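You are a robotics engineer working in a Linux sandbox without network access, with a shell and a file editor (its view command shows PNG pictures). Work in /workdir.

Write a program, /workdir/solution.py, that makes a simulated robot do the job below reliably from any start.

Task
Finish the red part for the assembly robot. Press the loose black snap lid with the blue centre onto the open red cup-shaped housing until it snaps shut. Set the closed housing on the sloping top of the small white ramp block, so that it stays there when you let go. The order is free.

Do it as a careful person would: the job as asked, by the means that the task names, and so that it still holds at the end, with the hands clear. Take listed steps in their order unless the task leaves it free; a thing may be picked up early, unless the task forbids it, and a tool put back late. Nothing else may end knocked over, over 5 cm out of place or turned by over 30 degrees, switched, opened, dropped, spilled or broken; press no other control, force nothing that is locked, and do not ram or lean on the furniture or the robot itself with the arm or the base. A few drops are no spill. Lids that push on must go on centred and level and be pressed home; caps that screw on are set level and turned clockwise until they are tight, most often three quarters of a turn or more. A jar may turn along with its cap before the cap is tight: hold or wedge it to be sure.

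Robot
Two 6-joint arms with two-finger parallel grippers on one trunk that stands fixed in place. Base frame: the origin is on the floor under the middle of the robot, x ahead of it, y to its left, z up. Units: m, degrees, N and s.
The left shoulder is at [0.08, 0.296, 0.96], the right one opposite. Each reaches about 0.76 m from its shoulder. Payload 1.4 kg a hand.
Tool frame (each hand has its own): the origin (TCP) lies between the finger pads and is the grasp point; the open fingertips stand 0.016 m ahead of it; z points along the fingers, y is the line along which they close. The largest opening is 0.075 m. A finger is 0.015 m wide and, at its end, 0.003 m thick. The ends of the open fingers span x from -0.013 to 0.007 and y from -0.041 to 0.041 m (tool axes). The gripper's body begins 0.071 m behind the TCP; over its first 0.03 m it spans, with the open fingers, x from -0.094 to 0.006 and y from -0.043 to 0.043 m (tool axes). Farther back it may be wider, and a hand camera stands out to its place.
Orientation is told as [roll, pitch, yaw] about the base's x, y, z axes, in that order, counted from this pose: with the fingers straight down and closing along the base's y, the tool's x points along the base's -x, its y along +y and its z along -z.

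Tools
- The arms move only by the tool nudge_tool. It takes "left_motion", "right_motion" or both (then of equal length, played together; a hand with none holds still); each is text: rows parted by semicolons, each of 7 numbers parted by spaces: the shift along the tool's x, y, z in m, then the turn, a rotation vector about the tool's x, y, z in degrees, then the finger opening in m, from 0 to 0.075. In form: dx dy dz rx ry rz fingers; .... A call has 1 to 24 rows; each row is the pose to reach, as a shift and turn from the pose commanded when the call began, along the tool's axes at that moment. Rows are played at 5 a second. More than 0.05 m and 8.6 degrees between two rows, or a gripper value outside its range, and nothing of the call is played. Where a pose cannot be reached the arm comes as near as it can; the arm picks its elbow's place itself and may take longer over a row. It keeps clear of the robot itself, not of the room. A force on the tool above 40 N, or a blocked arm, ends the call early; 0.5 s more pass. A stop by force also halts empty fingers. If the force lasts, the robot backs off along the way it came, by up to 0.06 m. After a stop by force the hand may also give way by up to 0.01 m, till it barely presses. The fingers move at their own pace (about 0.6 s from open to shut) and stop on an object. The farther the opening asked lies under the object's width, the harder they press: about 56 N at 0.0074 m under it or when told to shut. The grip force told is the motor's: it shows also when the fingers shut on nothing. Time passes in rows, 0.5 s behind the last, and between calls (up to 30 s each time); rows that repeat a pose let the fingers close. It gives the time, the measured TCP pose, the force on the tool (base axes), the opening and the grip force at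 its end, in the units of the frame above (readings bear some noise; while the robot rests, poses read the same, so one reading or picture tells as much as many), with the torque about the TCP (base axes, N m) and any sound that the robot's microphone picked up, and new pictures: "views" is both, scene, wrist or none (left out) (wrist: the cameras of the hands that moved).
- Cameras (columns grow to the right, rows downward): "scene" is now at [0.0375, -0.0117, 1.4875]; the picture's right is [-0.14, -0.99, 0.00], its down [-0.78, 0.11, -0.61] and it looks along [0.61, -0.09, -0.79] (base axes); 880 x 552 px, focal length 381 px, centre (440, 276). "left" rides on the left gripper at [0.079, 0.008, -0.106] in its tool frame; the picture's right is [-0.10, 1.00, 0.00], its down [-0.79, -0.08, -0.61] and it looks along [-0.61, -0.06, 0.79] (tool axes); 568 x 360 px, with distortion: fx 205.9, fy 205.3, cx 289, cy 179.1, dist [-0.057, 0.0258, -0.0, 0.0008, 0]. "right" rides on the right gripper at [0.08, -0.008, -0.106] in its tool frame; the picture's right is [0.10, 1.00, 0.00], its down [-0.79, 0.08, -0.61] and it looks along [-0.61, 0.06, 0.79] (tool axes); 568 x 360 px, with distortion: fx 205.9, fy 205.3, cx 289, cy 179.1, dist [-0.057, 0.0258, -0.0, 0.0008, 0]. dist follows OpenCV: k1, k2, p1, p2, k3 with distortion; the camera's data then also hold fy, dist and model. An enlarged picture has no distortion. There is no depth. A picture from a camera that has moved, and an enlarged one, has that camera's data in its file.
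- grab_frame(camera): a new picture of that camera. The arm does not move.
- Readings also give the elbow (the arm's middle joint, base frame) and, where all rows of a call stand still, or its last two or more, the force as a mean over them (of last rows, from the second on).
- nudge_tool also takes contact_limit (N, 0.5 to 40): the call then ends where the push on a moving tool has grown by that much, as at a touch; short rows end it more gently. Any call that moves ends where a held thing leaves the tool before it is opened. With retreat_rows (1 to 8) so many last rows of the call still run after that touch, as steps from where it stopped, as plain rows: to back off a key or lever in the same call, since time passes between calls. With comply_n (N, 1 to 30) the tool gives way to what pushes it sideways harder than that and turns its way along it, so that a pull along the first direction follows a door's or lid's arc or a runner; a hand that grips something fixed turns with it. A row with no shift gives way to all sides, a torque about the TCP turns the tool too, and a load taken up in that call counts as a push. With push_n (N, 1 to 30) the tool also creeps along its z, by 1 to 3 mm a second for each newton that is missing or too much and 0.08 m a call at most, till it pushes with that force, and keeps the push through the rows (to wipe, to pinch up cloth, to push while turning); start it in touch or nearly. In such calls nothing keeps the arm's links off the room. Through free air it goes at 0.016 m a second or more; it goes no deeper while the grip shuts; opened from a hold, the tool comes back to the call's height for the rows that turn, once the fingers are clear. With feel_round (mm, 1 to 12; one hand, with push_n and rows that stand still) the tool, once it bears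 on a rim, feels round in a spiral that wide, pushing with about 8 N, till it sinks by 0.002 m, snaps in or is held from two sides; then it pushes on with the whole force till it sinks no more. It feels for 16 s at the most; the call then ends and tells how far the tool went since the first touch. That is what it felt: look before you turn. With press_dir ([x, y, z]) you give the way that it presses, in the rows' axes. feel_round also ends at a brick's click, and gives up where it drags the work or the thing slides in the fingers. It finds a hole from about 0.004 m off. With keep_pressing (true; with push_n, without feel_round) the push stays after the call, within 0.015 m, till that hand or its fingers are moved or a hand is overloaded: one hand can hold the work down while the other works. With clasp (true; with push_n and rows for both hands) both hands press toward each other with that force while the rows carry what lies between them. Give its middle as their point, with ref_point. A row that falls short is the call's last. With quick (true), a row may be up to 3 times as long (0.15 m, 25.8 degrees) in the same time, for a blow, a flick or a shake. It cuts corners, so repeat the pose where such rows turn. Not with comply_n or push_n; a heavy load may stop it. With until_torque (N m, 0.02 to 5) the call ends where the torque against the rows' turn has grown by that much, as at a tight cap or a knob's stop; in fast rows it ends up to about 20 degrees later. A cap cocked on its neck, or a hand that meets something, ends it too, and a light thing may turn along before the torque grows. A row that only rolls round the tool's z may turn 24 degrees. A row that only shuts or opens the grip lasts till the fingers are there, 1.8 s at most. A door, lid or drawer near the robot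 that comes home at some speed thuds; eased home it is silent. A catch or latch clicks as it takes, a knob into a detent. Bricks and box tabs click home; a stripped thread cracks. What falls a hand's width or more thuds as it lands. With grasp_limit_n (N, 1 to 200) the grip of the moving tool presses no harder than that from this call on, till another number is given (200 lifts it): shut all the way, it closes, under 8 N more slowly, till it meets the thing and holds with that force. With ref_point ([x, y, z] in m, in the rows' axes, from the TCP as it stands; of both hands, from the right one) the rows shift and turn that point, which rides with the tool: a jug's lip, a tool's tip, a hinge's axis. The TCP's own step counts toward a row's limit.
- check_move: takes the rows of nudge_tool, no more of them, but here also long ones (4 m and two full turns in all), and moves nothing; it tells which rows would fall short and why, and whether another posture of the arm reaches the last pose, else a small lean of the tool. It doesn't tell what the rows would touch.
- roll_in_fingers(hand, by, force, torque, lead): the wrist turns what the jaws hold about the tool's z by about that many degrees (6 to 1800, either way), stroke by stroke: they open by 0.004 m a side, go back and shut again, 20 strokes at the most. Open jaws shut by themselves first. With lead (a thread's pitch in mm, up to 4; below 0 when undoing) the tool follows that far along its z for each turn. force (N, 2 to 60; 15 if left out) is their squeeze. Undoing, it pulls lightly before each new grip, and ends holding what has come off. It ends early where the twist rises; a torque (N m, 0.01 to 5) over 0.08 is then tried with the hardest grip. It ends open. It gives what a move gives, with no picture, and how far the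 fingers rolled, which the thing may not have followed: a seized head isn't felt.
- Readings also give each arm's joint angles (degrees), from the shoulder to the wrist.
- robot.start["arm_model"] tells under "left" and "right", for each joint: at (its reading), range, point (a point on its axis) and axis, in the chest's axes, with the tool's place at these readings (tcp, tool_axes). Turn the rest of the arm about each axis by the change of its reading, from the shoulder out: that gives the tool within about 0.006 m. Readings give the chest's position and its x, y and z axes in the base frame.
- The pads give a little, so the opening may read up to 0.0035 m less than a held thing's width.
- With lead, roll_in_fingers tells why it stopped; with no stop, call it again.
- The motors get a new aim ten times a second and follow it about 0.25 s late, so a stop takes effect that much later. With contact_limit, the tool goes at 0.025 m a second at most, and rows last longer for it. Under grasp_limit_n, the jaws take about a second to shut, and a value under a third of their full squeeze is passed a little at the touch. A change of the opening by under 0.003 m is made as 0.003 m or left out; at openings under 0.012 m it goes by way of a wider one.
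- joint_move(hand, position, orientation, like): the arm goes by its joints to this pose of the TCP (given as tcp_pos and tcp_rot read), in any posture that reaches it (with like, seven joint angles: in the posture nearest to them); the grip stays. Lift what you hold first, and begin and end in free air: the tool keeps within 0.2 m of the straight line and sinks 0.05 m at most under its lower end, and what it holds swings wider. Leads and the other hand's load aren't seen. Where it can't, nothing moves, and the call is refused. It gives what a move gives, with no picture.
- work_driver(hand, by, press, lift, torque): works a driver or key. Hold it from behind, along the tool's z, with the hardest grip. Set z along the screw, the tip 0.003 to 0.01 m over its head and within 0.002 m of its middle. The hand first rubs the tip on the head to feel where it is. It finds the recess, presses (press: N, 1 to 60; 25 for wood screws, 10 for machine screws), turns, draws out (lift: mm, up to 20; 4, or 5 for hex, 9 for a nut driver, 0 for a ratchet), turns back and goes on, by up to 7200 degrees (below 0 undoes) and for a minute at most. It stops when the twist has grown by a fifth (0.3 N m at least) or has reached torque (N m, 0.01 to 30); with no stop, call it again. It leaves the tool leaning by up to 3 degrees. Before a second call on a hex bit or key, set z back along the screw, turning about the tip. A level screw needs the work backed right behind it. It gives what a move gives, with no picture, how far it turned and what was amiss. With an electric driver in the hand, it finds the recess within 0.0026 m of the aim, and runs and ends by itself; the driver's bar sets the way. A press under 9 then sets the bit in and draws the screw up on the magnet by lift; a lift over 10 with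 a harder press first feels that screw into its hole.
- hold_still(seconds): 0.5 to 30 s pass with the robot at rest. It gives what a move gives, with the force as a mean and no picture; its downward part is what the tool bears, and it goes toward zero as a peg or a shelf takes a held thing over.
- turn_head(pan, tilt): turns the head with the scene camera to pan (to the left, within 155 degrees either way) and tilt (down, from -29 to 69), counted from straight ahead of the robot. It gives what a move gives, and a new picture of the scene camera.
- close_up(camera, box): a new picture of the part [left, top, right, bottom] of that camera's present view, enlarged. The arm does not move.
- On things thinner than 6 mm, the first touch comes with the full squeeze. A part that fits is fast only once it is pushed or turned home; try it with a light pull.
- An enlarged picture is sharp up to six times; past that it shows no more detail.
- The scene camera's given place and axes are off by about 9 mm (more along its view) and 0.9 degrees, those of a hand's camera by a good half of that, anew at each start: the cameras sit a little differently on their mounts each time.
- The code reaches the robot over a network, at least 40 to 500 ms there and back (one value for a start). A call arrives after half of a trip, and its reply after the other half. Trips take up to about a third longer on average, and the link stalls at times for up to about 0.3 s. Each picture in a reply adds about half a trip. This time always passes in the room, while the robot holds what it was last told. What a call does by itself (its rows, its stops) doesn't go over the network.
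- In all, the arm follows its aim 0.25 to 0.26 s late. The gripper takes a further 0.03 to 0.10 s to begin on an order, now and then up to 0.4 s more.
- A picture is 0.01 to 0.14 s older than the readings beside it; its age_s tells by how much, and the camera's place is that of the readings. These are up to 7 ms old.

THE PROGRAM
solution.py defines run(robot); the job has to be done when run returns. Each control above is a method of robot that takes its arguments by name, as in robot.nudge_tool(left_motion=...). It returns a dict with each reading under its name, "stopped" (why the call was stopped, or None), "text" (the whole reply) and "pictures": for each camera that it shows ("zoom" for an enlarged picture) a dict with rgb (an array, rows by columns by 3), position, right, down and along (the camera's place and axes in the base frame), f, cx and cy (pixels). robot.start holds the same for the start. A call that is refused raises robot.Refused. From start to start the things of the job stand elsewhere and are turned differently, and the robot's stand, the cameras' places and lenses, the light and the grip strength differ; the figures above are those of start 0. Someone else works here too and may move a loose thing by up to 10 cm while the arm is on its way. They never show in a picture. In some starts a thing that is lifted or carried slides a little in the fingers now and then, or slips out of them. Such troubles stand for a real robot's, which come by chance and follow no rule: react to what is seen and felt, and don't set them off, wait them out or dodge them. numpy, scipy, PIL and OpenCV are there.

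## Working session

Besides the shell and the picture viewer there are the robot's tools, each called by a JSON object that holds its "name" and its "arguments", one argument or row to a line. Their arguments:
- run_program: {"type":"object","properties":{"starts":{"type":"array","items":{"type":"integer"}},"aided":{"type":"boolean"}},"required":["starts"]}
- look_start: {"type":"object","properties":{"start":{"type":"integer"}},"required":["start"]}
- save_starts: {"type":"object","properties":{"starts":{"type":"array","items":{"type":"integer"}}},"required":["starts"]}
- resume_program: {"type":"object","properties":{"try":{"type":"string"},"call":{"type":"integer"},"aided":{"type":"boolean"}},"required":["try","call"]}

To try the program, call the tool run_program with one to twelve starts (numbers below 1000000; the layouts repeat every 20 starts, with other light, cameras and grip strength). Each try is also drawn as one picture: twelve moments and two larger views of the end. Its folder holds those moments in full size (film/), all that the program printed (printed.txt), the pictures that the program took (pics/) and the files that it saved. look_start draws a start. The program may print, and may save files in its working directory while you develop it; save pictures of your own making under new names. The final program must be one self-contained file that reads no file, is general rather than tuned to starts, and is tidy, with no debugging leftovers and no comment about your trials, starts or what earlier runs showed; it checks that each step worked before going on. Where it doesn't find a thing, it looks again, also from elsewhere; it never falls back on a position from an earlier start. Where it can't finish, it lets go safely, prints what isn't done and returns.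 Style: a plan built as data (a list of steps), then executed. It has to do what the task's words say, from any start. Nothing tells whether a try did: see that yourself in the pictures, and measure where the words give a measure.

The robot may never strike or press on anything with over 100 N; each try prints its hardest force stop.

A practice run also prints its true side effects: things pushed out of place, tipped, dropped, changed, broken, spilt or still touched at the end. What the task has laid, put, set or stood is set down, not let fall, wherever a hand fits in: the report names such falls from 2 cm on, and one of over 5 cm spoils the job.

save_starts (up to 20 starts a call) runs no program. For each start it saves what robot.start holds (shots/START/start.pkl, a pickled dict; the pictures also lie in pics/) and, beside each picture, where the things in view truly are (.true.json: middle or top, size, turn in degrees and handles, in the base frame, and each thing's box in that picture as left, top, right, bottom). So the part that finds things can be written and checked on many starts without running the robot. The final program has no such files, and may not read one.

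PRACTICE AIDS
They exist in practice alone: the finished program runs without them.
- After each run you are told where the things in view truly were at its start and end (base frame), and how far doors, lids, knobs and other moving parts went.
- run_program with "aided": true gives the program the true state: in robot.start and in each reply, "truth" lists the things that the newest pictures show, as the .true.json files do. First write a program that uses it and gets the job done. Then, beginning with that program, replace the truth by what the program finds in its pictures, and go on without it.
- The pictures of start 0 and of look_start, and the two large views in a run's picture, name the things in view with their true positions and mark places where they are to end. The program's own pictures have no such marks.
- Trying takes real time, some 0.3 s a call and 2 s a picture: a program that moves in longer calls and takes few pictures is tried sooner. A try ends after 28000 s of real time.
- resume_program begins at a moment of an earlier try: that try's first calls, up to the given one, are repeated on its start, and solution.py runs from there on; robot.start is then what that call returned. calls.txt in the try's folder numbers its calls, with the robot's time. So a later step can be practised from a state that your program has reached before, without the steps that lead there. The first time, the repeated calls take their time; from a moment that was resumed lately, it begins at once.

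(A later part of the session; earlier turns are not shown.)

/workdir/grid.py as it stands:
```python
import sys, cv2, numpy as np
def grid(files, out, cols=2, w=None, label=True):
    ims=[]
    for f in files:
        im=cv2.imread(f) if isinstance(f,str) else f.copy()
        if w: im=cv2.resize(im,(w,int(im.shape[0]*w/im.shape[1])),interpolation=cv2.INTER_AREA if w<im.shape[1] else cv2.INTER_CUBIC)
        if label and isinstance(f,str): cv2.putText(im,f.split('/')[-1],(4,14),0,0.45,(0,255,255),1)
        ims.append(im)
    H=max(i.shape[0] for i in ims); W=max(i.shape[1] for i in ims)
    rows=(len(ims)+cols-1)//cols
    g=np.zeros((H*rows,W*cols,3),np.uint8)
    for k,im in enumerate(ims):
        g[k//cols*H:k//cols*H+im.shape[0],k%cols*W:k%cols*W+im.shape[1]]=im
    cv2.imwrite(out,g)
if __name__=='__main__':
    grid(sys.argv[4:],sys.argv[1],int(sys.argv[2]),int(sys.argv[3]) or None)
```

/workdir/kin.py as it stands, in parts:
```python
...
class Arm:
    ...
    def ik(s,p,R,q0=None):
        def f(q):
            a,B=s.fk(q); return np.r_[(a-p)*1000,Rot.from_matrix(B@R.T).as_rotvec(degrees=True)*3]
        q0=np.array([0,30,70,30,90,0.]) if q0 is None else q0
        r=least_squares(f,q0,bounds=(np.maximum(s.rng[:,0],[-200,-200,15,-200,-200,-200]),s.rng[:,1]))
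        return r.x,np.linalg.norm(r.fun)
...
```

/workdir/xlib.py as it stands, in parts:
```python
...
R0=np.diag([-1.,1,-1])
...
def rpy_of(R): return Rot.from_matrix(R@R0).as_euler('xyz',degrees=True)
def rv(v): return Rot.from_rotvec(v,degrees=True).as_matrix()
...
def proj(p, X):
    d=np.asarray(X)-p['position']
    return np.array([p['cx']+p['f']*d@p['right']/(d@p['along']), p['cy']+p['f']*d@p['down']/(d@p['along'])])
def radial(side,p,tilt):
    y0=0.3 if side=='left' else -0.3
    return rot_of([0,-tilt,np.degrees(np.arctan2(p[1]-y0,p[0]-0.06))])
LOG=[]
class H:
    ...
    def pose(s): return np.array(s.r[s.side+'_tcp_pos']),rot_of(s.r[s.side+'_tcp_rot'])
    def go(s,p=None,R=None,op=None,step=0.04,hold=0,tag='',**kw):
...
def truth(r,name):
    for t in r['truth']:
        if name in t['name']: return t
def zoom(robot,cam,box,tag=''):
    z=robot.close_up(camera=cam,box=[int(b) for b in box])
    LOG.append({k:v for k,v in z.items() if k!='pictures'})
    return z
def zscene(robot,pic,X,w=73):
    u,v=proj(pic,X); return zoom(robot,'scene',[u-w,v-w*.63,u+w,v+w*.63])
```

```bash
cd /workdir; cut -d'{' -f1 runs/004_start3/printed.txt | cut -c1-175 | head -34; ls runs/004_start3/pics/*.png; python3 grid.py view/a.png 3 568 $(ls runs/004_start3/pics/*.png | tail -n +5)
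```

```text
 right t 3.9 cmd [ 0.47  -0.163  1.015] err mm [-4.1 -0.8 -0.1] deg [-0.1  0.5  0.5] F [-6.9, -2.9, -3.7] w 0.0749 0.0 q [18.5, 22.4, 0.0, 70.4, 62.7, 89.7, -0.4] 
 right t 5.4 cmd [ 0.47  -0.163  1.015] err mm [-3.6 -0.5 -0.1] deg [0.  0.4 0.3] F [-4.4, -2.2, -2.8] w 0.0749 0.0 q [18.5, 22.5, 0.0, 70.3, 62.6, 89.7, -0.3] 
 right t 6.4 cmd [ 0.5   -0.153  0.985] err mm [-3.2 -1.4  1.1] deg [0.  0.4 0.2] F [-8.5, -3.3, -3.9] w 0.0749 0.1 q [18.4, 29.6, 0.0, 66.6, 59.2, 89.7, -0.2] 
x+ right t 7.5 cmd [ 0.501 -0.153  0.985] err mm [-3.6 -0.5  2. ] deg [0.1 0.2 0.2] F [-5.2, -2.3, -2.1] w 0.0749 0.1 q [18.4, 29.6, 0.0, 66.4, 59.2, 89.7, -0.2] 
x+ right t 8.3 cmd [ 0.502 -0.153  0.985] err mm [-2.8  0.4  2.2] deg [0.2 0.1 0.3] F [-6.6, -2.1, -4.5] w 0.0749 0.0 q [18.5, 30.0, 0.0, 65.8, 59.3, 89.8, -0.2] 
x+ right t 9.1 cmd [ 0.503 -0.153  0.985] err mm [-3.7  0.   2.1] deg [0.2 0.1 0.2] F [-4.8, -1.5, -2.3] w 0.0749 0.0 q [18.4, 30.0, 0.0, 65.8, 59.3, 89.7, -0.2] 
x+ right t 9.8 cmd [ 0.504 -0.153  0.985] err mm [-3.   0.6  2.2] deg [ 0.2 -0.   0.2] F [-5.1, -1.8, -2.0] w 0.0749 0.1 q [18.4, 30.3, 0.0, 65.3, 59.3, 89.7, -0.2] 
x+ right t 10.7 cmd [ 0.505 -0.153  0.985] err mm [-3.6  0.4  2.3] deg [ 0.2 -0.   0.2] F [-5.6, -1.3, -2.6] w 0.0749 0.1 q [18.4, 30.4, 0.0, 65.3, 59.3, 89.7, -0.2] 
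x+ right t 11.4 cmd [ 0.506 -0.153  0.985] err mm [-2.4  0.7  2.5] deg [ 0.3 -0.2  0.2] F [-5.2, -1.5, -1.7] w 0.0749 0.1 q [18.4, 30.8, 0.0, 64.6, 59.3, 89.7, -0.2] 
x- right t 12.2 cmd [ 0.505 -0.153  0.985] err mm [-1.4  0.6  2.6] deg [ 0.3 -0.2  0.2] F [-2.2, -1.1, -1.0] w 0.0749 0.1 q [18.3, 30.7, 0.0, 64.7, 59.3, 89.7, -0.2] 
x- right t 13.0 cmd [ 0.504 -0.153  0.985] err mm [-0.5  0.9  2.5] deg [ 0.3 -0.2  0.2] F [-4.1, -1.5, -1.2] w 0.0749 0.1 q [18.4, 30.7, 0.0, 64.7, 59.3, 89.7, -0.2] 
x- right t 13.8 cmd [ 0.503 -0.153  0.985] err mm [0.3 1.1 2.5] deg [ 0.3 -0.2  0.2] F [-1.1, 0.3, 0.2] w 0.0749 0.1 q [18.4, 30.7, 0.0, 64.7, 59.3, 89.7, -0.2] 
x- right t 14.6 cmd [ 0.502 -0.153  0.985] err mm [0.6 1.3 1. ] deg [ 0.2 -0.   0.3] F [3.2, 0.8, 2.4] w 0.0749 0.0 q [18.5, 30.6, 0.0, 65.1, 59.1, 89.8, -0.2] 
x- right t 15.4 cmd [ 0.501 -0.153  0.985] err mm [-0.2  0.9 -1. ] deg [0.1 0.2 0.3] F [8.6, 2.3, 3.5] w 0.0749 0.1 q [18.5, 30.6, 0.0, 65.6, 59.1, 89.8, -0.2] 
x- right t 16.2 cmd [ 0.5   -0.153  0.985] err mm [-0.2  0.8 -3.6] deg [-0.   0.6  0.3] F [5.6, 2.3, 2.2] w 0.0749 0.1 q [18.5, 30.6, 0.0, 66.1, 58.9, 89.8, -0.2] 
y+ right t 17.0 cmd [ 0.5   -0.152  0.985] err mm [-0.4  0.2 -3.7] deg [-0.   0.6  0.3] F [3.2, 1.1, -0.3] w 0.0749 0.1 q [18.5, 30.6, 0.0, 66.1, 58.9, 89.8, -0.1] 
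y+ right t 17.8 cmd [ 0.5   -0.151  0.985] err mm [-0.5 -0.5 -3.8] deg [-0.   0.6  0.3] F [-3.3, -1.6, -2.2] w 0.0749 0.1 q [18.6, 30.6, 0.0, 66.1, 58.9, 89.8, -0.1] 
y+ right t 18.5 cmd [ 0.5   -0.15   0.985] err mm [-0.5 -1.3 -3.6] deg [-0.   0.6  0.3] F [-0.2, -0.5, 0.5] w 0.0749 0.0 q [18.6, 30.6, 0.0, 66.1, 58.9, 89.8, 0.0] 
y+ right t 19.3 cmd [ 0.5   -0.149  0.985] err mm [-0.5 -2.2 -3.5] deg [-0.   0.6  0.3] F [-1.5, -1.3, -2.5] w 0.0749 0.1 q [18.6, 30.6, 0.0, 66.0, 58.9, 89.8, 0.0] 
y+ right t 20.1 cmd [ 0.5   -0.148  0.985] err mm [-1.  -1.9 -3.3] deg [-0.   0.6  0.3] F [0.5, -0.6, -1.0] w 0.0749 0.2 q [18.8, 30.6, 0.0, 66.1, 58.9, 89.9, 0.2] 
y+ right t 20.9 cmd [ 0.5   -0.147  0.985] err mm [-1.1 -1.5 -3.2] deg [0.  0.5 0.2] F [-2.0, -1.7, -2.3] w 0.0749 0.0 q [19.0, 30.6, 0.0, 66.0, 58.9, 90.0, 0.3] 
y- right t 21.7 cmd [ 0.5   -0.148  0.985] err mm [-1.1 -0.8 -3. ] deg [0.  0.5 0.2] F [-1.3, -0.6, -2.2] w 0.0749 0.2 q [19.0, 30.6, 0.0, 66.0, 58.9, 90.0, 0.3] 
y- right t 22.5 cmd [ 0.5   -0.149  0.985] err mm [-1.   0.1 -3. ] deg [0.  0.5 0.2] F [-0.3, -0.3, -1.0] w 0.0749 0.0 q [18.9, 30.6, 0.0, 66.0, 58.9, 90.0, 0.3] 
y- right t 23.3 cmd [ 0.5   -0.15   0.985] err mm [-0.9  0.4 -2.8] deg [0.  0.5 0.1] F [0.6, -0.8, -0.9] w 0.0749 0.0 q [18.9, 30.6, 0.0, 66.0, 58.9, 90.0, 0.3] 
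y- right t 24.1 cmd [ 0.5   -0.151  0.985] err mm [-0.8  1.  -2.8] deg [0.  0.5 0.1] F [0.4, -0.4, -0.6] w 0.0749 0.1 q [18.8, 30.6, 0.0, 66.0, 58.9, 90.0, 0.3] 
y- right t 24.9 cmd [ 0.5   -0.152  0.985] err mm [-0.5  1.4 -2.9] deg [0.  0.5 0. ] F [2.1, 1.8, -0.7] w 0.0749 0.1 q [18.7, 30.6, 0.0, 66.0, 58.9, 90.0, 0.3] 
y- right t 25.7 cmd [ 0.5   -0.153  0.985] err mm [-0.6  2.2 -3. ] deg [0.  0.5 0. ] F [3.7, 2.5, 2.3] w 0.0749 0.0 q [18.7, 30.5, 0.0, 66.1, 58.9, 90.0, 0.3] 
z+ right t 26.5 cmd [ 0.5   -0.153  0.986] err mm [-0.5  2.1 -3.9] deg [0.  0.5 0. ] F [3.2, 1.3, 0.2] w 0.0749 0.1 q [18.7, 30.5, 0.0, 66.0, 58.9, 90.0, 0.3] 
z+ right t 27.3 cmd [ 0.5   -0.153  0.987] err mm [-0.5  2.  -4.9] deg [0.  0.5 0. ] F [1.5, 0.3, -0.6] w 0.0749 0.2 q [18.7, 30.6, 0.0, 66.0, 58.9, 90.0, 0.3] 
z+ right t 28.1 cmd [ 0.5   -0.153  0.988] err mm [-0.9  1.9 -5.9] deg [-0.   0.6  0. ] F [-0.5, -0.8, -0.8] w 0.0749 0.1 q [18.7, 30.6, 0.0, 66.0, 59.1, 90.0, 0.3] 
z+ right t 28.9 cmd [ 0.5   -0.153  0.989] err mm [-1.   1.8 -4.5] deg [0.  0.5 0. ] F [7.2, 3.6, 2.3] w 0.0749 0.0 q [18.7, 30.5, 0.0, 65.4, 59.6, 90.0, 0.3] 
z+ right t 29.6 cmd [ 0.5   -0.153  0.99 ] err mm [-1.1  1.8 -5.3] deg [-0.   0.6  0. ] F [-1.1, -0.3, -2.3] w 0.0749 0.1 q [18.7, 30.6, 0.0, 65.3, 59.7, 90.0, 0.3] 
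z+ right t 30.4 cmd [ 0.5   -0.153  0.991] err mm [-1.1  1.8 -6.1] deg [-0.   0.6  0. ] F [-1.4, -0.4, -2.8] w 0.0749 0.0 q [18.7, 30.6, 0.0, 65.2, 59.8, 90.0, 0.3] 
z- right t 31.2 cmd [ 0.5   -0.153  0.99 ] err mm [-1.   1.8 -5. ] deg [-0.   0.6  0. ] F [-1.3, -0.2, -2.3] w 0.0749 0.0 q [18.7, 30.6, 0.0, 65.2, 59.8, 90.0, 0.3] 
runs/004_start3/pics/000_left.png
runs/004_start3/pics/000_right.png
runs/004_start3/pics/000_scene.png
runs/004_start3/pics/001_scene.png
runs/004_start3/pics/002_right.png
runs/004_start3/pics/002_scene.png
runs/004_start3/pics/004_right.png
runs/004_start3/pics/005_zoom.png
runs/004_start3/pics/006_zoom.png
runs/004_start3/pics/048_right.png
runs/004_start3/pics/049_zoom.png
runs/004_start3/pics/050_zoom.png
runs/004_start3/pics/051_right.png
runs/004_start3/pics/053_right.png
runs/004_start3/pics/054_zoom.png
```

View /workdir/view/a.png

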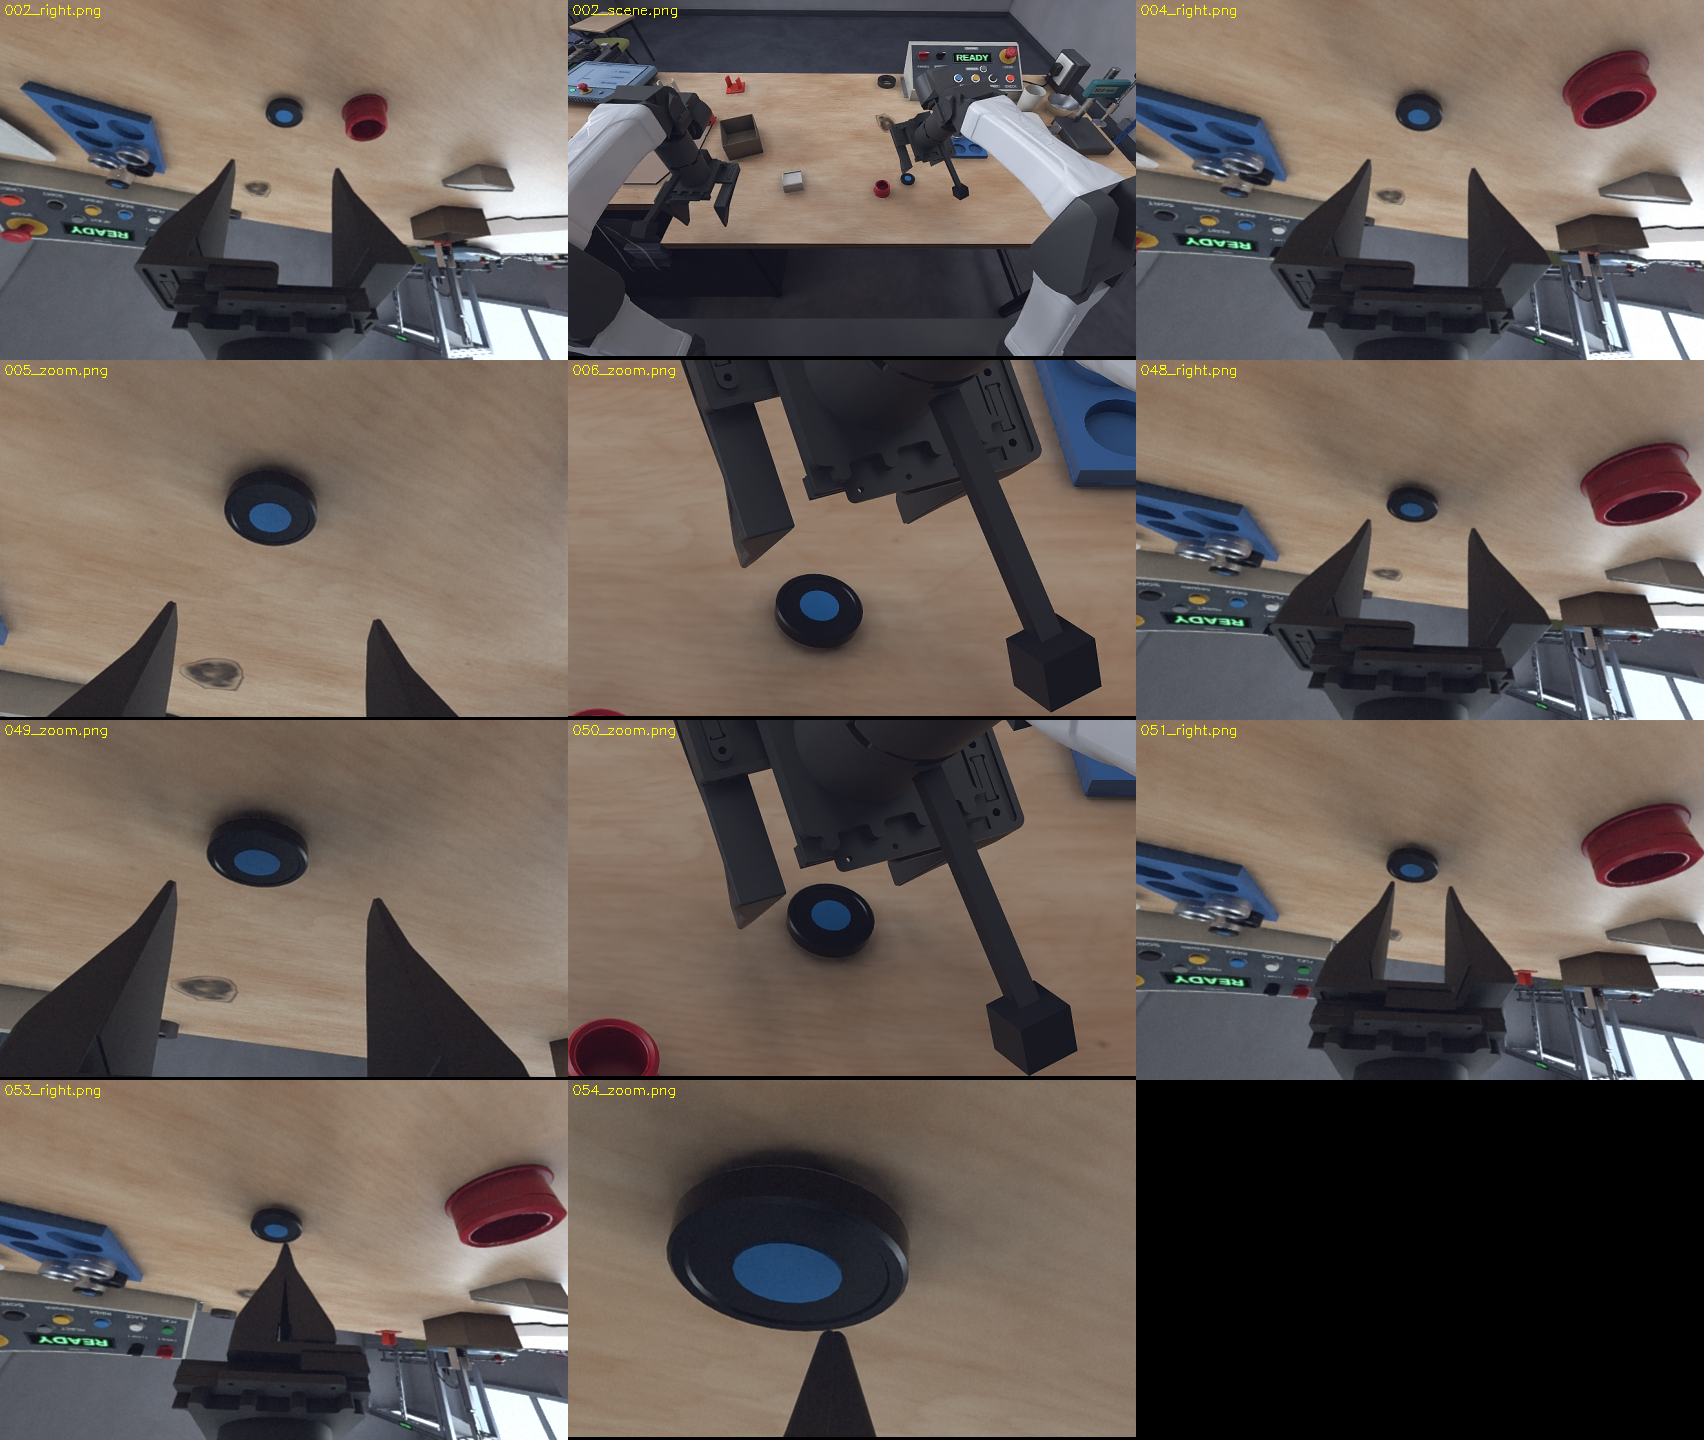

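View /workdir/runs/004_start3/film.png

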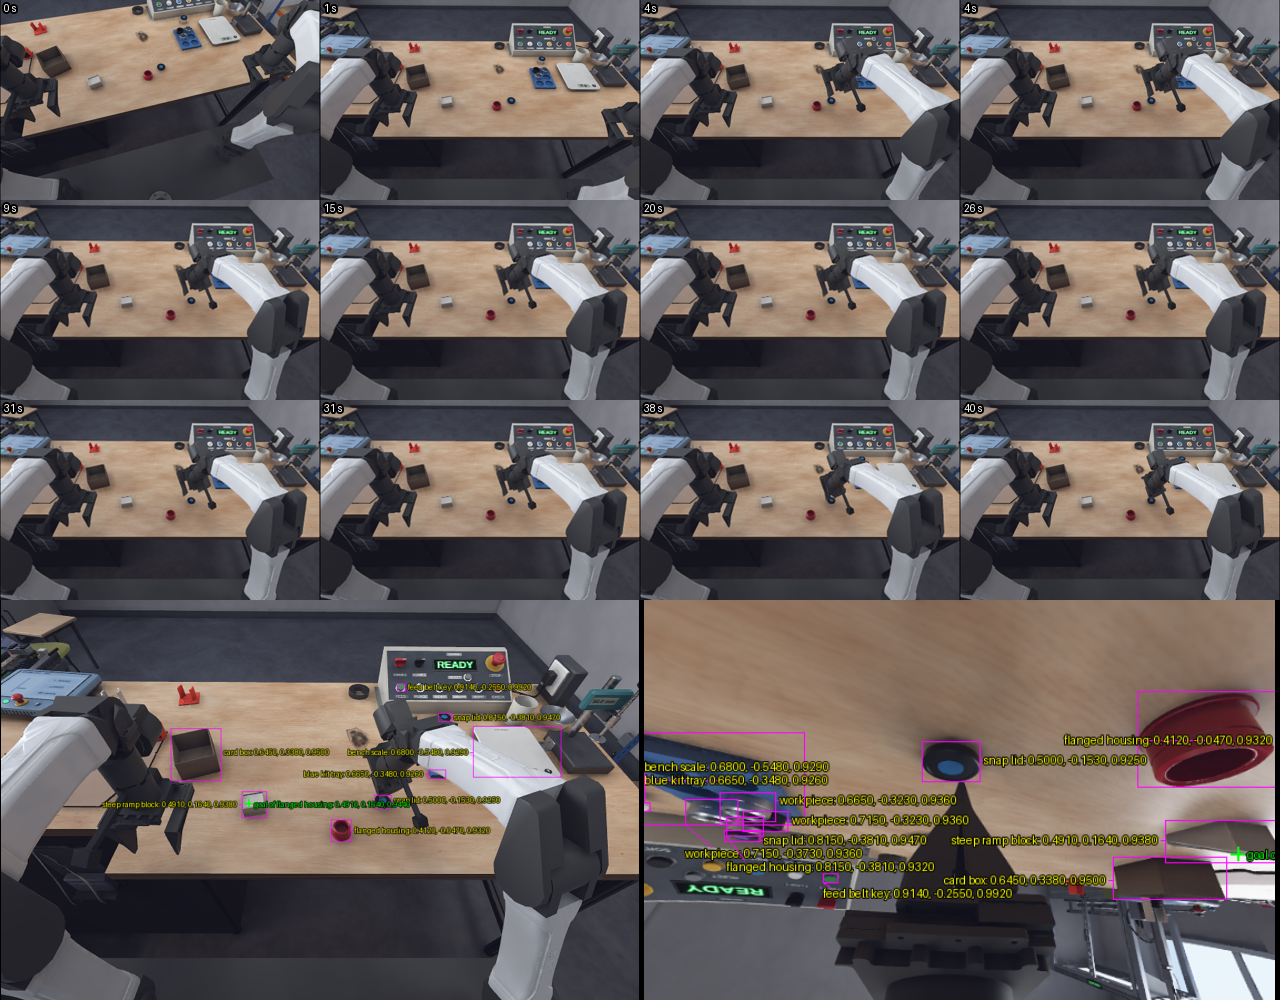

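```bash
cd /workdir
python3 -c "
from kin import *
st=pickle.load(open('shots/3/start.pkl','rb'))
A=Arm(st['arm_model']['right'])
cam=np.array([0.048,0,1.481])
for p in ([0.4,0,1.15],[0.35,0,1.2],[0.3,0,1.15]):
  p=np.array(p)
  for sg in (1,-1):
    y=sg*(cam-p)/np.linalg.norm(cam-p)
    for a in (-30,0,30,60):
        z0=np.array([0,1.,0]); z1=np.cross(y,z0); 
        if z1[0]<0: z1=-z1
        z=z0*np.cos(np.radians(a))+z1*np.sin(np.radians(a))
        R=np.c_[np.cross(y,z),y,z]
        q,e=A.ik(p,R)
        if e<1: print(p,sg,a,q.round(),Rot.from_matrix(R@R0).as_euler('xyz',degrees=True).round(1))
"
```

```text
[0.4  0.   1.15] 1 0 [ 20.  11. 101. -22.  20.  43.] [ 90.  -46.8   0. ]
[0.4  0.   1.15] 1 30 [ 23.   9. 128. -76.  49.  67.] [118.  -39.1 -40.1]
[0.35 0.   1.2 ] 1 0 [ 23.   0. 102. -12.  23.  43.] [ 90.  -47.1   0. ]
[0.35 0.   1.2 ] 1 30 [ 27.  -6. 131. -62.  52.  65.] [118.3 -39.3 -40.3]
[0.3  0.   1.15] 1 -30 [ 28.  25.  56.  88.  18. -22.] [ 69.2 -31.6  36. ]
[0.3  0.   1.15] 1 0 [ 26.  -8. 122. -24.  26.  53.] [ 90.  -37.3   0. ]
[0.3  0.   1.15] 1 30 [ 33. -15. 147. -62.  60.  67.] [110.8 -31.6 -36. ]
```

```bash
cd /workdir; sed -i 's/,extra)$/,{k:v for k,v in extra.items() if "allow" not in k})/' xlib.py; cat xlib.py > solution.py; cat >> solution.py <<'EOF'
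def run(robot):
    r=robot.turn_head(pan=0,tilt=45); pic=r['pictures']['scene']
    r=robot.joint_move(hand='right',position=[0.35,0,1.2],orientation=[90,-47.1,0])
    h=H(robot,'right'); h.r=r; h.cp,h.cR=h.pose()
    print(h.cp,rpy_of(h.cR))
    zscene(robot,pic,h.cp-0.02*h.cR[:,2],w=73)
    h.go(op=0,hold=4)
    zscene(robot,pic,h.cp-0.02*h.cR[:,2],w=73)
    zscene(robot,pic,h.cp-0.08*h.cR[:,2],w=170)
    h.go(R=h.cR@rv([0,0,-60]),op=0.04)
    zscene(robot,pic,h.cp-0.02*h.cR[:,2],w=73)
    pickle.dump(LOG,open('log.pkl','wb'))
EOF
```

```text
(no output)
```

{"name": "run_program", "arguments": {
  "starts": [4]
}}

```text
start 4: the program ran to its end; ended at 8 s after 8 calls; force stops 0; side effects: none; picture: runs/005_start4/film.png
truly, at the start (base frame, m): flanged housing middle [0.476, -0.007, 0.932], turned -179.0 degrees; steep ramp block middle [0.489, 0.139, 0.938], turned -36.0 degrees; card box middle [0.645, 0.338, 0.95], turned 21.0 degrees; snap lid middle [0.5, -0.174, 0.925], turned 0.0 degrees
truly, at the end (base frame, m): flanged housing middle [0.476, -0.007, 0.932], turned -179.0 degrees; steep ramp block middle [0.489, 0.139, 0.938], turned -36.0 degrees; card box middle [0.645, 0.338, 0.95], turned 21.0 degrees; snap lid middle [0.5, -0.174, 0.925], turned 0.0 degrees
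truly, parts that move: bench scale tare button slides from 0 (shut) to 2 (open) mm: -0 at the start, -0 to -0 on the way, -0 at the end
[0.3542 0.0005 1.1971] [ 89.8 -46.7  -0.2]
 right t 5.0 cmd [0.3542 0.0005 1.1971] err mm [-1.8  0.6  0.1] deg [-0.1 -0.1  0.2] F [2.1, 1.6, 0.2] w 0.0 41.9 q [22.7, 0.6, 0.0, 101.5, -11.5, 22.9, 42.6] {}
 right t 7.6 cmd [0.3542 0.0005 1.1971] err mm [-2.1 -0.1  2.9] deg [ 0.2 -0.1  0.2] F [2.9, 1.2, 1.8] w 0.04 0.2 q [25.7, -7.8, 0.0, 107.0, -9.4, 25.8, -16.6] {}
```

```bash
cd /workdir; python3 -c "
from xlib import *
from grid import grid
import glob
d=sorted(glob.glob('runs/*_start4'))[-1]
L=pickle.load(open(d+'/log.pkl','rb'))
ims=[]
for f,l in zip(sorted(glob.glob(d+'/pics/*zoom.png')),L):
    im=cv2.imread(f); im=(255*(im/255.)**0.6).astype(np.uint8)
    ims.append(im); print(json.load(open(f[:-3]+'json')))
grid(ims,'view/a.png',2)
"
```

```text
{'position': [0.0443, -0.0, 1.4999], 'right': [-0.001, -1.0, 0.0], 'down': [-0.7074, 0.0007, -0.7068], 'along': [0.7068, -0.0007, -0.7074], 'f': 2226.2, 'cx': 344.0, 'cy': 306.0, 'age_s': 0.055}
{'position': [0.0444, -0.0001, 1.4999], 'right': [-0.001, -1.0, 0.0], 'down': [-0.7075, 0.0007, -0.7068], 'along': [0.7068, -0.0007, -0.7075], 'f': 2226.2, 'cx': 344.0, 'cy': 306.0, 'age_s': 0.042}
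{'position': [0.0444, -0.0001, 1.4999], 'right': [-0.001, -1.0, 0.0], 'down': [-0.7075, 0.0007, -0.7068], 'along': [0.7068, -0.0007, -0.7075], 'f': 957.1, 'cx': 267.2, 'cy': 288.9, 'age_s': 0.042}
{'position': [0.0444, -0.0001, 1.4999], 'right': [-0.001, -1.0, 0.0], 'down': [-0.7074, 0.0007, -0.7068], 'along': [0.7068, -0.0007, -0.7074], 'f': 2226.2, 'cx': 344.0, 'cy': 306.0, 'age_s': 0.053}
```

View /workdir/view/a.png

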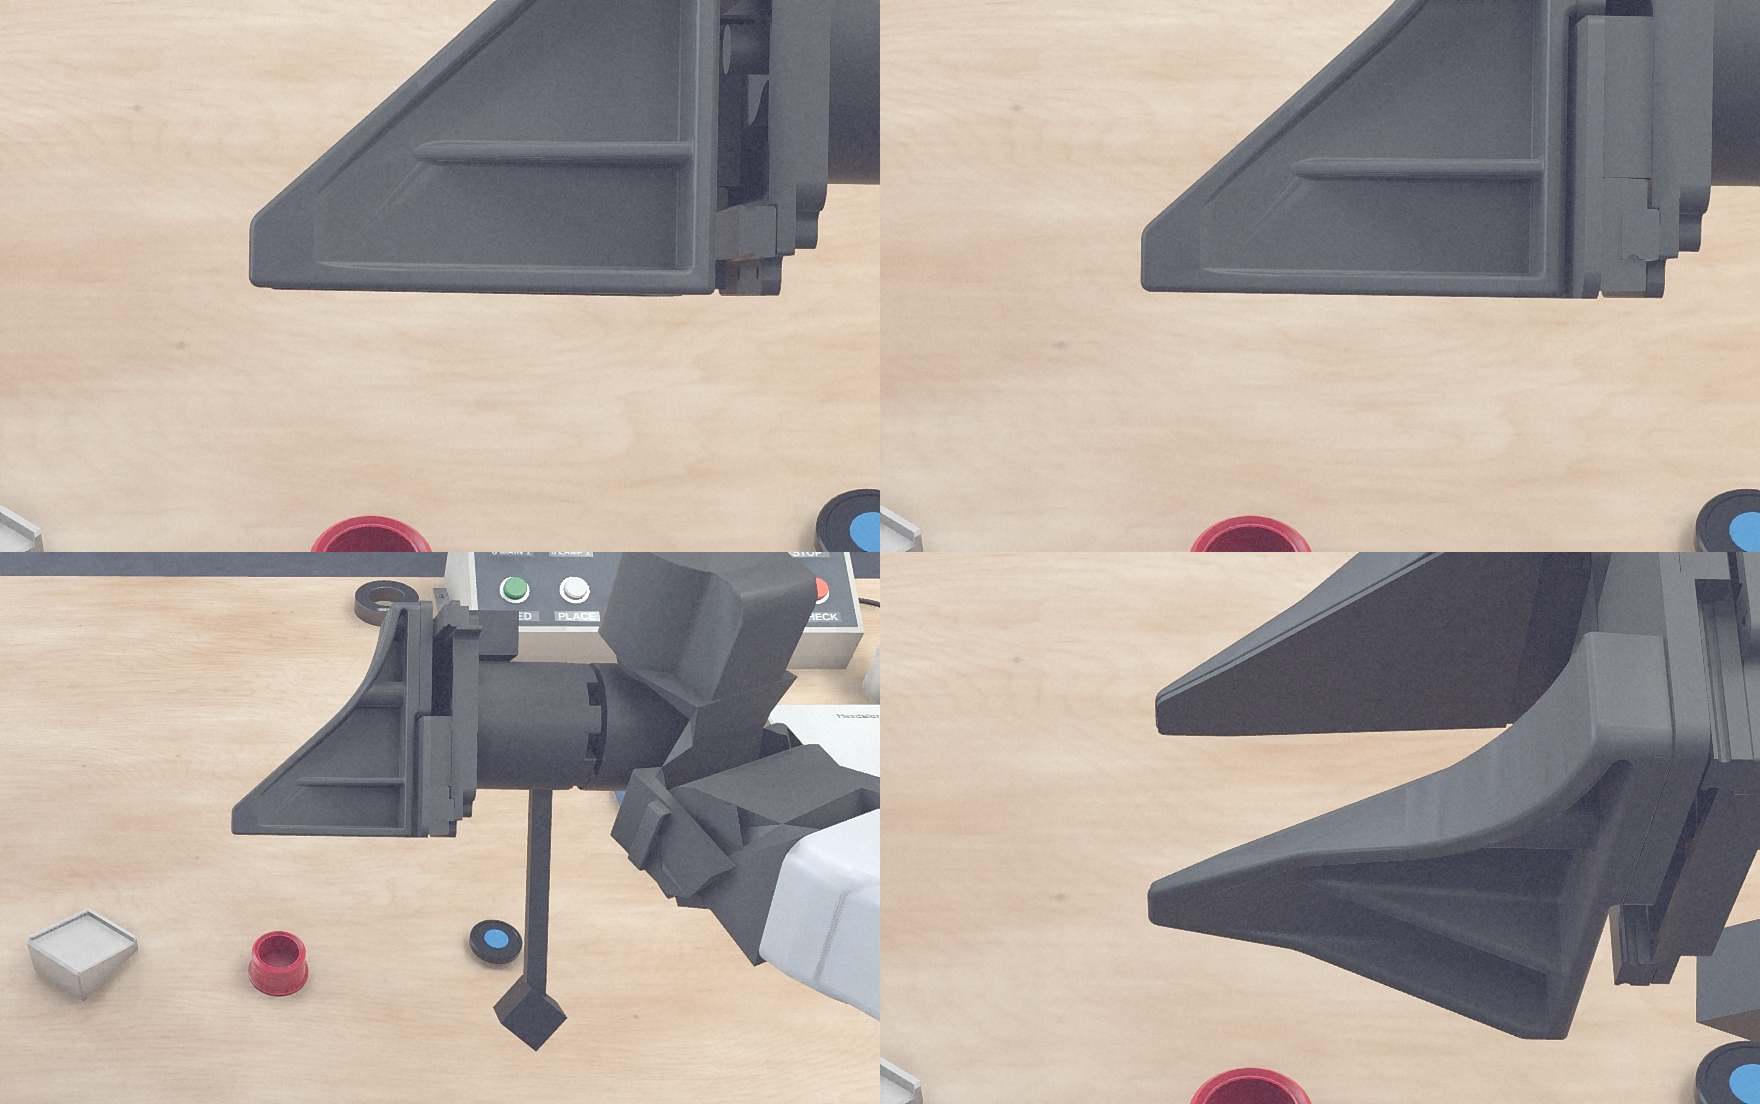

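```bash
cd /workdir
cat > vis.py <<'EOF'
import cv2
import numpy as np
from scipy.optimize import least_squares
from scipy.spatial.transform import Rotation

UP = np.array([0.0, 0.0, 1.0])
MM = 0.001


def unit(v):
    return v / np.linalg.norm(v, axis=-1, keepdims=True)


def turn(degrees):
    return Rotation.from_rotvec(degrees, degrees=True).as_matrix()


def turn_of(matrix):
    return Rotation.from_matrix(matrix).as_rotvec(degrees=True)


def angle_between(a, b):
    return np.degrees(np.arctan2(np.linalg.norm(np.cross(a, b)), a @ b))


def turn_onto(a, b):
    """The smallest rotation that takes direction a to direction b."""
    axis = np.cross(a, b)
    return turn(axis / (np.linalg.norm(axis) + 1e-12) * angle_between(a, b))


class Pose:
    def __init__(self, p, R=None):
        self.p = np.array(p, float)
        self.R = np.eye(3) if R is None else np.array(R, float)

    def __matmul__(self, other):
        if isinstance(other, Pose):
            return Pose(self.p + self.R @ other.p, self.R @ other.R)
        return np.asarray(other) @ self.R.T + self.p

    def inverse(self):
        return Pose(-self.R.T @ self.p, self.R.T)

    def shifted(self, by):
        return Pose(self.p + by, self.R)

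    @property
    def axis(self):
        return self.R[:, 2]


class View:
    """A picture together with its camera."""

    def __init__(self, picture):
        self.rgb = np.asarray(picture["rgb"], np.float32)
        axes = np.column_stack([picture[k] for k in ("right", "down", "along")])
        self.pose = Pose(picture["position"], Rotation.from_matrix(axes).as_matrix())
        self.focal = np.array([picture["f"], picture.get("fy", picture["f"])], float)
        self.centre = np.array([picture["cx"], picture["cy"]], float) - 0.5
        self.radial = np.asarray(picture.get("dist", (0, 0)), float)[:2]
        self.size = np.array(self.rgb.shape[1::-1])
        self.maps = {}

    def stretch(self, xy):
        r2 = np.minimum((xy ** 2).sum(-1, keepdims=True), 4.0)
        return 1 + self.radial[0] * r2 + self.radial[1] * r2 ** 2

    def project(self, points):
        local = (points - self.pose.p) @ self.pose.R
        xy = local[..., :2] / np.maximum(local[..., 2:], MM)
        return xy * self.stretch(xy) * self.focal + self.centre

    def ray(self, pixel):
        xy = bent = (np.asarray(pixel, float) - self.centre) / self.focal
        for _ in range(8):
            xy = bent / self.stretch(xy)
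        return unit(np.append(xy, np.ones_like(xy[..., :1]), -1)) @ self.pose.R.T

    def scale(self, point):
        """Pixels for a metre at that point."""
        return self.focal[0] / max((point - self.pose.p) @ self.pose.axis, 0.01)

    def shows(self, pixels, margin=0):
        return ((pixels >= margin) & (pixels <= self.size - 1 - margin)).all(-1)

    def feature(self, name):
        if name not in self.maps:
            smooth = cv2.GaussianBlur(self.rgb, (0, 0), 1.0)
            r, g, b = np.moveaxis(smooth, 2, 0)
            if name == "red":
                image = (r - g) / (r + g + 20)
            elif name == "blue":
                image = (b - r) / (b + r + 60)
            elif name == "dark":
                image = -0.5 * np.log(r + g + 40)
            else:
                image = np.dstack([np.log(r + g + b + 40), 1.5 * np.log((r + 12) / (b + 12))])
            self.maps[name] = image
        return self.maps[name]

    def sample(self, name, pixels):
        x, y = np.moveaxis(pixels.astype(np.float32), -1, 0)
        return cv2.remap(self.feature(name), x, y, cv2.INTER_LINEAR, borderMode=cv2.BORDER_REPLICATE)


def rings(*profile):
    """Points of a turned piece, from (radius, height) pairs in mm."""
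    a = np.linspace(0, 2 * np.pi, 120, endpoint=False)
    return MM * np.vstack([np.c_[r * np.cos(a), r * np.sin(a), np.full_like(a, h)] for r, h in profile])


def outline(view, pose, cloud, count):
    """Evenly spread points on the outline of a convex piece, their outward normals, and the outline."""
    pixels = view.project(pose @ cloud)
    a = cv2.convexHull(pixels.astype(np.float32), returnPoints=False).ravel()
    b = np.roll(a, -1)
    steps = pixels[b] - pixels[a]
    lengths = np.linalg.norm(steps, axis=1) + 1e-9
    ends = np.cumsum(lengths)
    along = (np.arange(count) + 0.5) * ends[-1] / count
    k = np.searchsorted(ends, along)
    rest = ((ends[k] - along) / lengths[k])[:, None]
    normals = steps[k, ::-1] * (1, -1) / lengths[k, None]
    return cloud[a[k]] * rest + cloud[b[k]] * (1 - rest), normals, pixels[a].astype(np.float32)


def within(polygon, pixels, margin=0.0):
    return np.array([cv2.pointPolygonTest(polygon, (float(u), float(v)), True) > -margin
                     for u, v in pixels], bool)


class Turned:
    """A turned part: convex pieces, each with the picture feature that falls off at its outline."""

    def __init__(self, *pieces):
        self.pieces = pieces
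        self.cloud = np.vstack([cloud for _, cloud, _ in pieces])

    def edges(self, view, pose):
        lines = [outline(view, pose, cloud, count) for _, cloud, count in self.pieces]
        for (feature, _, _), line in zip(self.pieces, lines):
            points, normals, _ = line
            keep = np.ones(len(points), bool)
            for (other_feature, _, _), other in zip(self.pieces, lines):
                if other is not line and other_feature == feature:
                    keep &= ~within(other[2], view.project(pose @ points), 1.0)
            yield feature, points[keep], normals[keep]


def find_edges(view, feature, pixels, normals, reach):
    """For each point the offset along its normal to the best edge nearby, and that edge's strength."""
    offsets = np.arange(-reach - 2, reach + 3.0)
    line = pixels[:, None] + offsets[:, None] * normals[:, None]
    tangents = (normals[:, ::-1] * (1, -1))[:, None]
    profile = np.mean([view.sample(feature, line + k * tangents) for k in (-2, 0, 2)], axis=0)
    drop = profile[:, :-2] - profile[:, 2:]
    if drop.ndim == 3:
        drop = np.linalg.norm(drop, axis=2)
    inner = drop[:, 1:-1]
    peaks = (inner >= drop[:, :-2]) & (inner >= drop[:, 2:])
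    best = np.argmax(inner * peaks * (1 - 0.5 * (offsets[2:-2] / reach) ** 2), axis=1)
    rows = np.arange(len(pixels))
    before, peak, after = (drop[rows, best + k] for k in range(3))
    fine = 0.5 * (before - after) / np.minimum(before - 2 * peak + after, -1e-9)
    return offsets[best + 2] + np.clip(fine, -1, 1), peak * peaks[rows, best]


EDGE_STRENGTH = {"red": 0.05, "blue": 0.05, "dark": 0.04, "any": 0.03}


def fit(view, shape, guess, lean=5.0, reaches=(6, 3, 1.5, 0.8, 0.8), covers=()):
    """Moves the shape's edges onto the picture's. Gives the pose and the share of edges found."""
    pose, share = guess, 0.0
    for reach_mm in reaches:
        scale = view.scale(pose.p) * MM
        reach = int(np.clip(round(reach_mm * scale), 3, 45))
        found = []
        for feature, points, normals in shape.edges(view, pose):
            pixels = view.project(pose @ points)
            keep = view.shows(pixels, 4)
            for polygon in covers:
                keep &= ~within(polygon, pixels, scale)
            if keep.any():
                offsets, strength = find_edges(view, feature, pixels[keep], normals[keep], reach)
                found.append((points[keep], normals[keep], offsets, strength / EDGE_STRENGTH[feature]))
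        if sum(len(f[0]) for f in found) < 30:
            return pose, 0.0
        points, normals, offsets, strength = (np.concatenate(column) for column in zip(*found))
        targets = view.project(pose @ points) + normals * offsets[:, None]
        weights = np.clip(strength - 0.5, 0, 1)
        spread = max(0.6, reach / 6)
        start = pose

        def moved(x):
            return Pose(start.p + x[:3] * MM, turn(x[3:]) @ start.R)

        def misses(x):
            return ((view.project(moved(x) @ points) - targets) * normals).sum(1)

        def residuals(x):
            off = misses(x) / spread
            robust = np.sign(off) * np.sqrt(np.log1p(off ** 2))
            drift = turn_of(moved(x).R @ guess.R.T)
            return np.r_[0.5 * weights * robust, drift / (lean, lean, 20), x[:3] / 50]

        x = least_squares(residuals, np.zeros(6), method="lm", max_nfev=200).x
        pose = moved(x)
        share = np.mean((np.abs(misses(x)) < max(1.5, 0.4 * scale)) & (strength > 1))
        fit.rms = np.median(np.abs(misses(x))[strength > 1]) / scale if (strength > 1).any() else 9
    return pose, share
EOF
cat > dev.py <<'EOF'
import json, cv2, numpy as np, glob
from grid import grid
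np.set_printoptions(precision=4,suppress=True,linewidth=200)
def load(f,View):
    d=json.load(open(f[:-3]+'json')); d['rgb']=cv2.cvtColor(cv2.imread(f),cv2.COLOR_BGR2RGB)
    return View(d)
def draw(view,items,crop=None,up=1,gamma=0.7):
    im=cv2.cvtColor((255*(view.rgb/255)**gamma).astype(np.uint8),cv2.COLOR_RGB2BGR)
    im=cv2.resize(im,None,fx=up,fy=up,interpolation=cv2.INTER_CUBIC)
    allp=[]
    for shape,pose in items:
        for f,pts,n in shape.edges(view,pose):
            uv=(view.project(pose@pts)+0.5)*up-0.5; allp.append(uv)
            for u,v in uv:
                if abs(u)<1e4 and abs(v)<1e4: cv2.circle(im,(int(round(u)),int(round(v))),1,(0,255,0),-1)
    if crop:
        a=np.vstack(allp); c=((a.min(0)+a.max(0))/2).astype(int)
        im=cv2.getRectSubPix(im,crop,(float(c[0]),float(c[1])))
    return im
EOF
cat xlib.py > solution.py; cat >> solution.py <<'EOF'
def run(robot):
    r=robot.turn_head(pan=0,tilt=50); pic=r['pictures']['scene']
    T={n:np.array(truth(r,n)['centre']) for n in ('snap lid','flanged housing','ramp')}
    for side,n in (('right','snap lid'),('left','flanged housing'),('left','ramp')):
        h=H(robot,side) if n!='ramp' else h
        X=T[n]
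        for tilt,dz,back in ((20,0.07,0.0),(35,0.055,0.0),(42,0.04,-0.04)):
            R=radial(side,X,tilt); out=-R[:,0]*[1,1,0]; out/=np.linalg.norm(out)
            r=h.go(X+[0,0,dz]-out*back,R,views='wrist')
            t=truth(r,n)
            p=r['pictures'][side]
            u,v=proj(p,X); w=75
            zoom(robot,side,[u-w,v-w*.63,u+w,v+w*.63])
        h.go(h.cp+[0,0,0.04]-out*0.05,radial(side,X,30))
        if side=='right': h.go([0.3,-0.35,1.03],radial(side,[0.3,-0.35],20))
    zoom(robot,'left',[210,120,370,220])
EOF
```

```text
(no output)
```

{"name": "run_program", "arguments": {
  "starts": [1],
  "aided": true
}}

```text
start 1: the program ran to its end; ended at 29 s after 24 calls; force stops 0; side effects: none; picture: runs/006_start1/film.png
truly, at the start (base frame, m): flanged housing middle [0.479, 0.077, 0.932], turned 113.0 degrees; steep ramp block middle [0.48, 0.168, 0.938], turned -149.0 degrees; card box middle [0.645, 0.288, 0.95], turned 21.0 degrees; bench scale tare button middle [0.594, -0.537, 0.939], slid to -0.0 (shut 0.0, open 0.002); fixture board middle [0.669, 0.524, 0.923], turned 0.0 degrees; snap lid middle [0.5, -0.087, 0.925], turned 0.0 degrees
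truly, at the end (base frame, m): flanged housing middle [0.479, 0.077, 0.932], turned 113.0 degrees; steep ramp block middle [0.48, 0.168, 0.938], turned -149.0 degrees; card box middle [0.645, 0.288, 0.95], turned 21.0 degrees; snap lid middle [0.5, -0.087, 0.925], turned 0.0 degrees; bench scale tare button middle [0.594, -0.537, 0.939], slid to -0.0 (shut 0.0, open 0.002); workpiece middle [0.745, 0.432, 0.944], turned 0.0 degrees; round holder middle [0.745, 0.432, 0.949], turned 4.0 degrees; blue kit tray middle [0.665, -0.282, 0.926], turned 0.0 degrees; workpiece middle [0.665, -0.257, 0.936], turned 120.0 degrees; bench scale middle [0.68, -0.482, 0.929], turned -90.0 degrees; fixture board middle [0.669, 0.524, 0.923], turned 0.0 degrees; workpiece middle [0.715, -0.307, 0.936], turned 160.0 degrees; workpiece middle [0.715, -0.257, 0.936], turned -160.0 degrees
truly, parts that move: bench scale tare button slides from 0 (shut) to 2 (open) mm: -0 at the start, -0 to -0 on the way, -0 at the end; feed belt key slides from 0 (shut) to 3 (open) mm: -0 at the start, -0 to -0 on the way, -0 at the end
 right t 4.8 cmd [ 0.5   -0.087  0.995] err mm [-0.9 -0.3  5. ] deg [ 0.5 -0.6  0. ] F [-0.9, -0.5, -0.6] w 0.0749 0.1 q [25.8, 46.6, 0.0, 34.1, 78.5, 89.8, 0.0] {}
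 right t 6.8 cmd [ 0.5   -0.087  0.98 ] err mm [ 1.3  0.  -2.8] deg [-0.2  0.7 -0.1] F [5.1, 2.3, 1.6] w 0.0749 0.1 q [25.8, 26.7, 0.0, 75.9, 43.1, 89.9, 0.0] {}
 right t 8.7 cmd [ 0.536  -0.0696  0.965 ] err mm [-0.5 -1.7  6.4] deg [ 0.2 -0.5 -0.3] F [-4.9, -3.0, 0.0] w 0.0749 0.0 q [25.7, 28.5, 0.0, 78.3, 30.7, 90.1, 0.1] {}
 right t 10.5 cmd [ 0.491  -0.0914  1.005 ] err mm [ 0.7 -0.5  1.9] deg [ 0.2 -0.6  0.1] F [-7.2, -3.4, -4.5] w 0.0749 0.0 q [25.7, 28.7, 0.0, 64.9, 55.9, 89.9, -0.2] {}
 right t 13.3 cmd [ 0.3  -0.35  1.03] err mm [ 3.6 -1.  -0.3] deg [-0.4 -0.3 -0. ] F [1.8, 1.1, 1.6] w 0.0749 0.0 q [-11.6, -13.2, 0.0, 104.8, 68.0, 90.4, 0.1] {}
 left t 15.8 cmd [0.479 0.077 1.002] err mm [-0.5  0.5 -0.9] deg [-0.3 -0.1  0.5] F [-9.9, 6.2, -6.2] w 0.0749 0.2 q [27.9, 41.2, 0.0, 43.3, 75.3, 90.0, 0.4] {}
 left t 17.8 cmd [0.479 0.077 0.987] err mm [ 2.4 -1.  -0.7] deg [-0.1  0.2  0.1] F [7.1, -2.6, 2.6] w 0.0749 0.1 q [27.9, 23.1, 0.0, 79.3, 42.6, 89.9, 0.1] {}
 left t 19.6 cmd [0.5143 0.0582 0.972 ] err mm [ 0.4 -0.2  7.8] deg [-0.3 -0.7  0.1] F [-2.2, 1.7, 1.3] w 0.0749 0.2 q [28.1, 25.3, 0.0, 81.3, 30.8, 90.1, 0.0] {}
 left t 21.6 cmd [0.4702 0.0817 1.012 ] err mm [-1.1  1.4  2.1] deg [-0.2 -0.1 -0. ] F [-8.1, 5.6, -4.5] w 0.0749 0.1 q [27.9, 25.1, 0.0, 68.4, 56.3, 89.9, 0.0] {}
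 left t 23.0 cmd [0.48  0.168 1.008] err mm [-1.4 -1.6  1.6] deg [-0.2 -0.6 -0.3] F [-6.9, 1.9, -2.2] w 0.0749 0.1 q [17.7, 29.8, 0.0, 60.0, 69.6, 90.0, 0.0] {}
 left t 25.0 cmd [0.48  0.168 0.993] err mm [-0.3 -2.  -3.4] deg [ 0.2  0.8 -0.2] F [5.9, -1.3, 2.0] w 0.0749 0.1 q [17.7, 15.3, 0.0, 88.8, 41.7, 89.9, 0.1] {}
 left t 26.9 cmd [0.5182 0.156  0.978 ] err mm [-1.9 -1.4  6.2] deg [-0.3 -0.5 -0.3] F [-5.6, -0.1, -0.7] w 0.0749 0.1 q [17.6, 17.0, 0.0, 91.7, 28.7, 89.8, 0.0] {}
 left t 28.8 cmd [0.4705 0.171  1.018 ] err mm [-1.4 -1.5  2.3] deg [-0.1 -0.4 -0.2] F [-0.1, 0.5, -1.7] w 0.0749 0.0 q [17.7, 16.8, 0.0, 78.5, 54.3, 90.1, 0.0] {}
```

```bash
cd /workdir; ls runs/006_start1/pics/*zoom.png | xargs -n1 basename | xargs; python3 grid.py view/a.png 3 0 $(ls runs/006_start1/pics/*zoom.png | head -9)
```

```text
003_zoom.png 006_zoom.png 008_zoom.png 013_zoom.png 015_zoom.png 018_zoom.png 021_zoom.png 024_zoom.png 026_zoom.png 028_zoom.png
```

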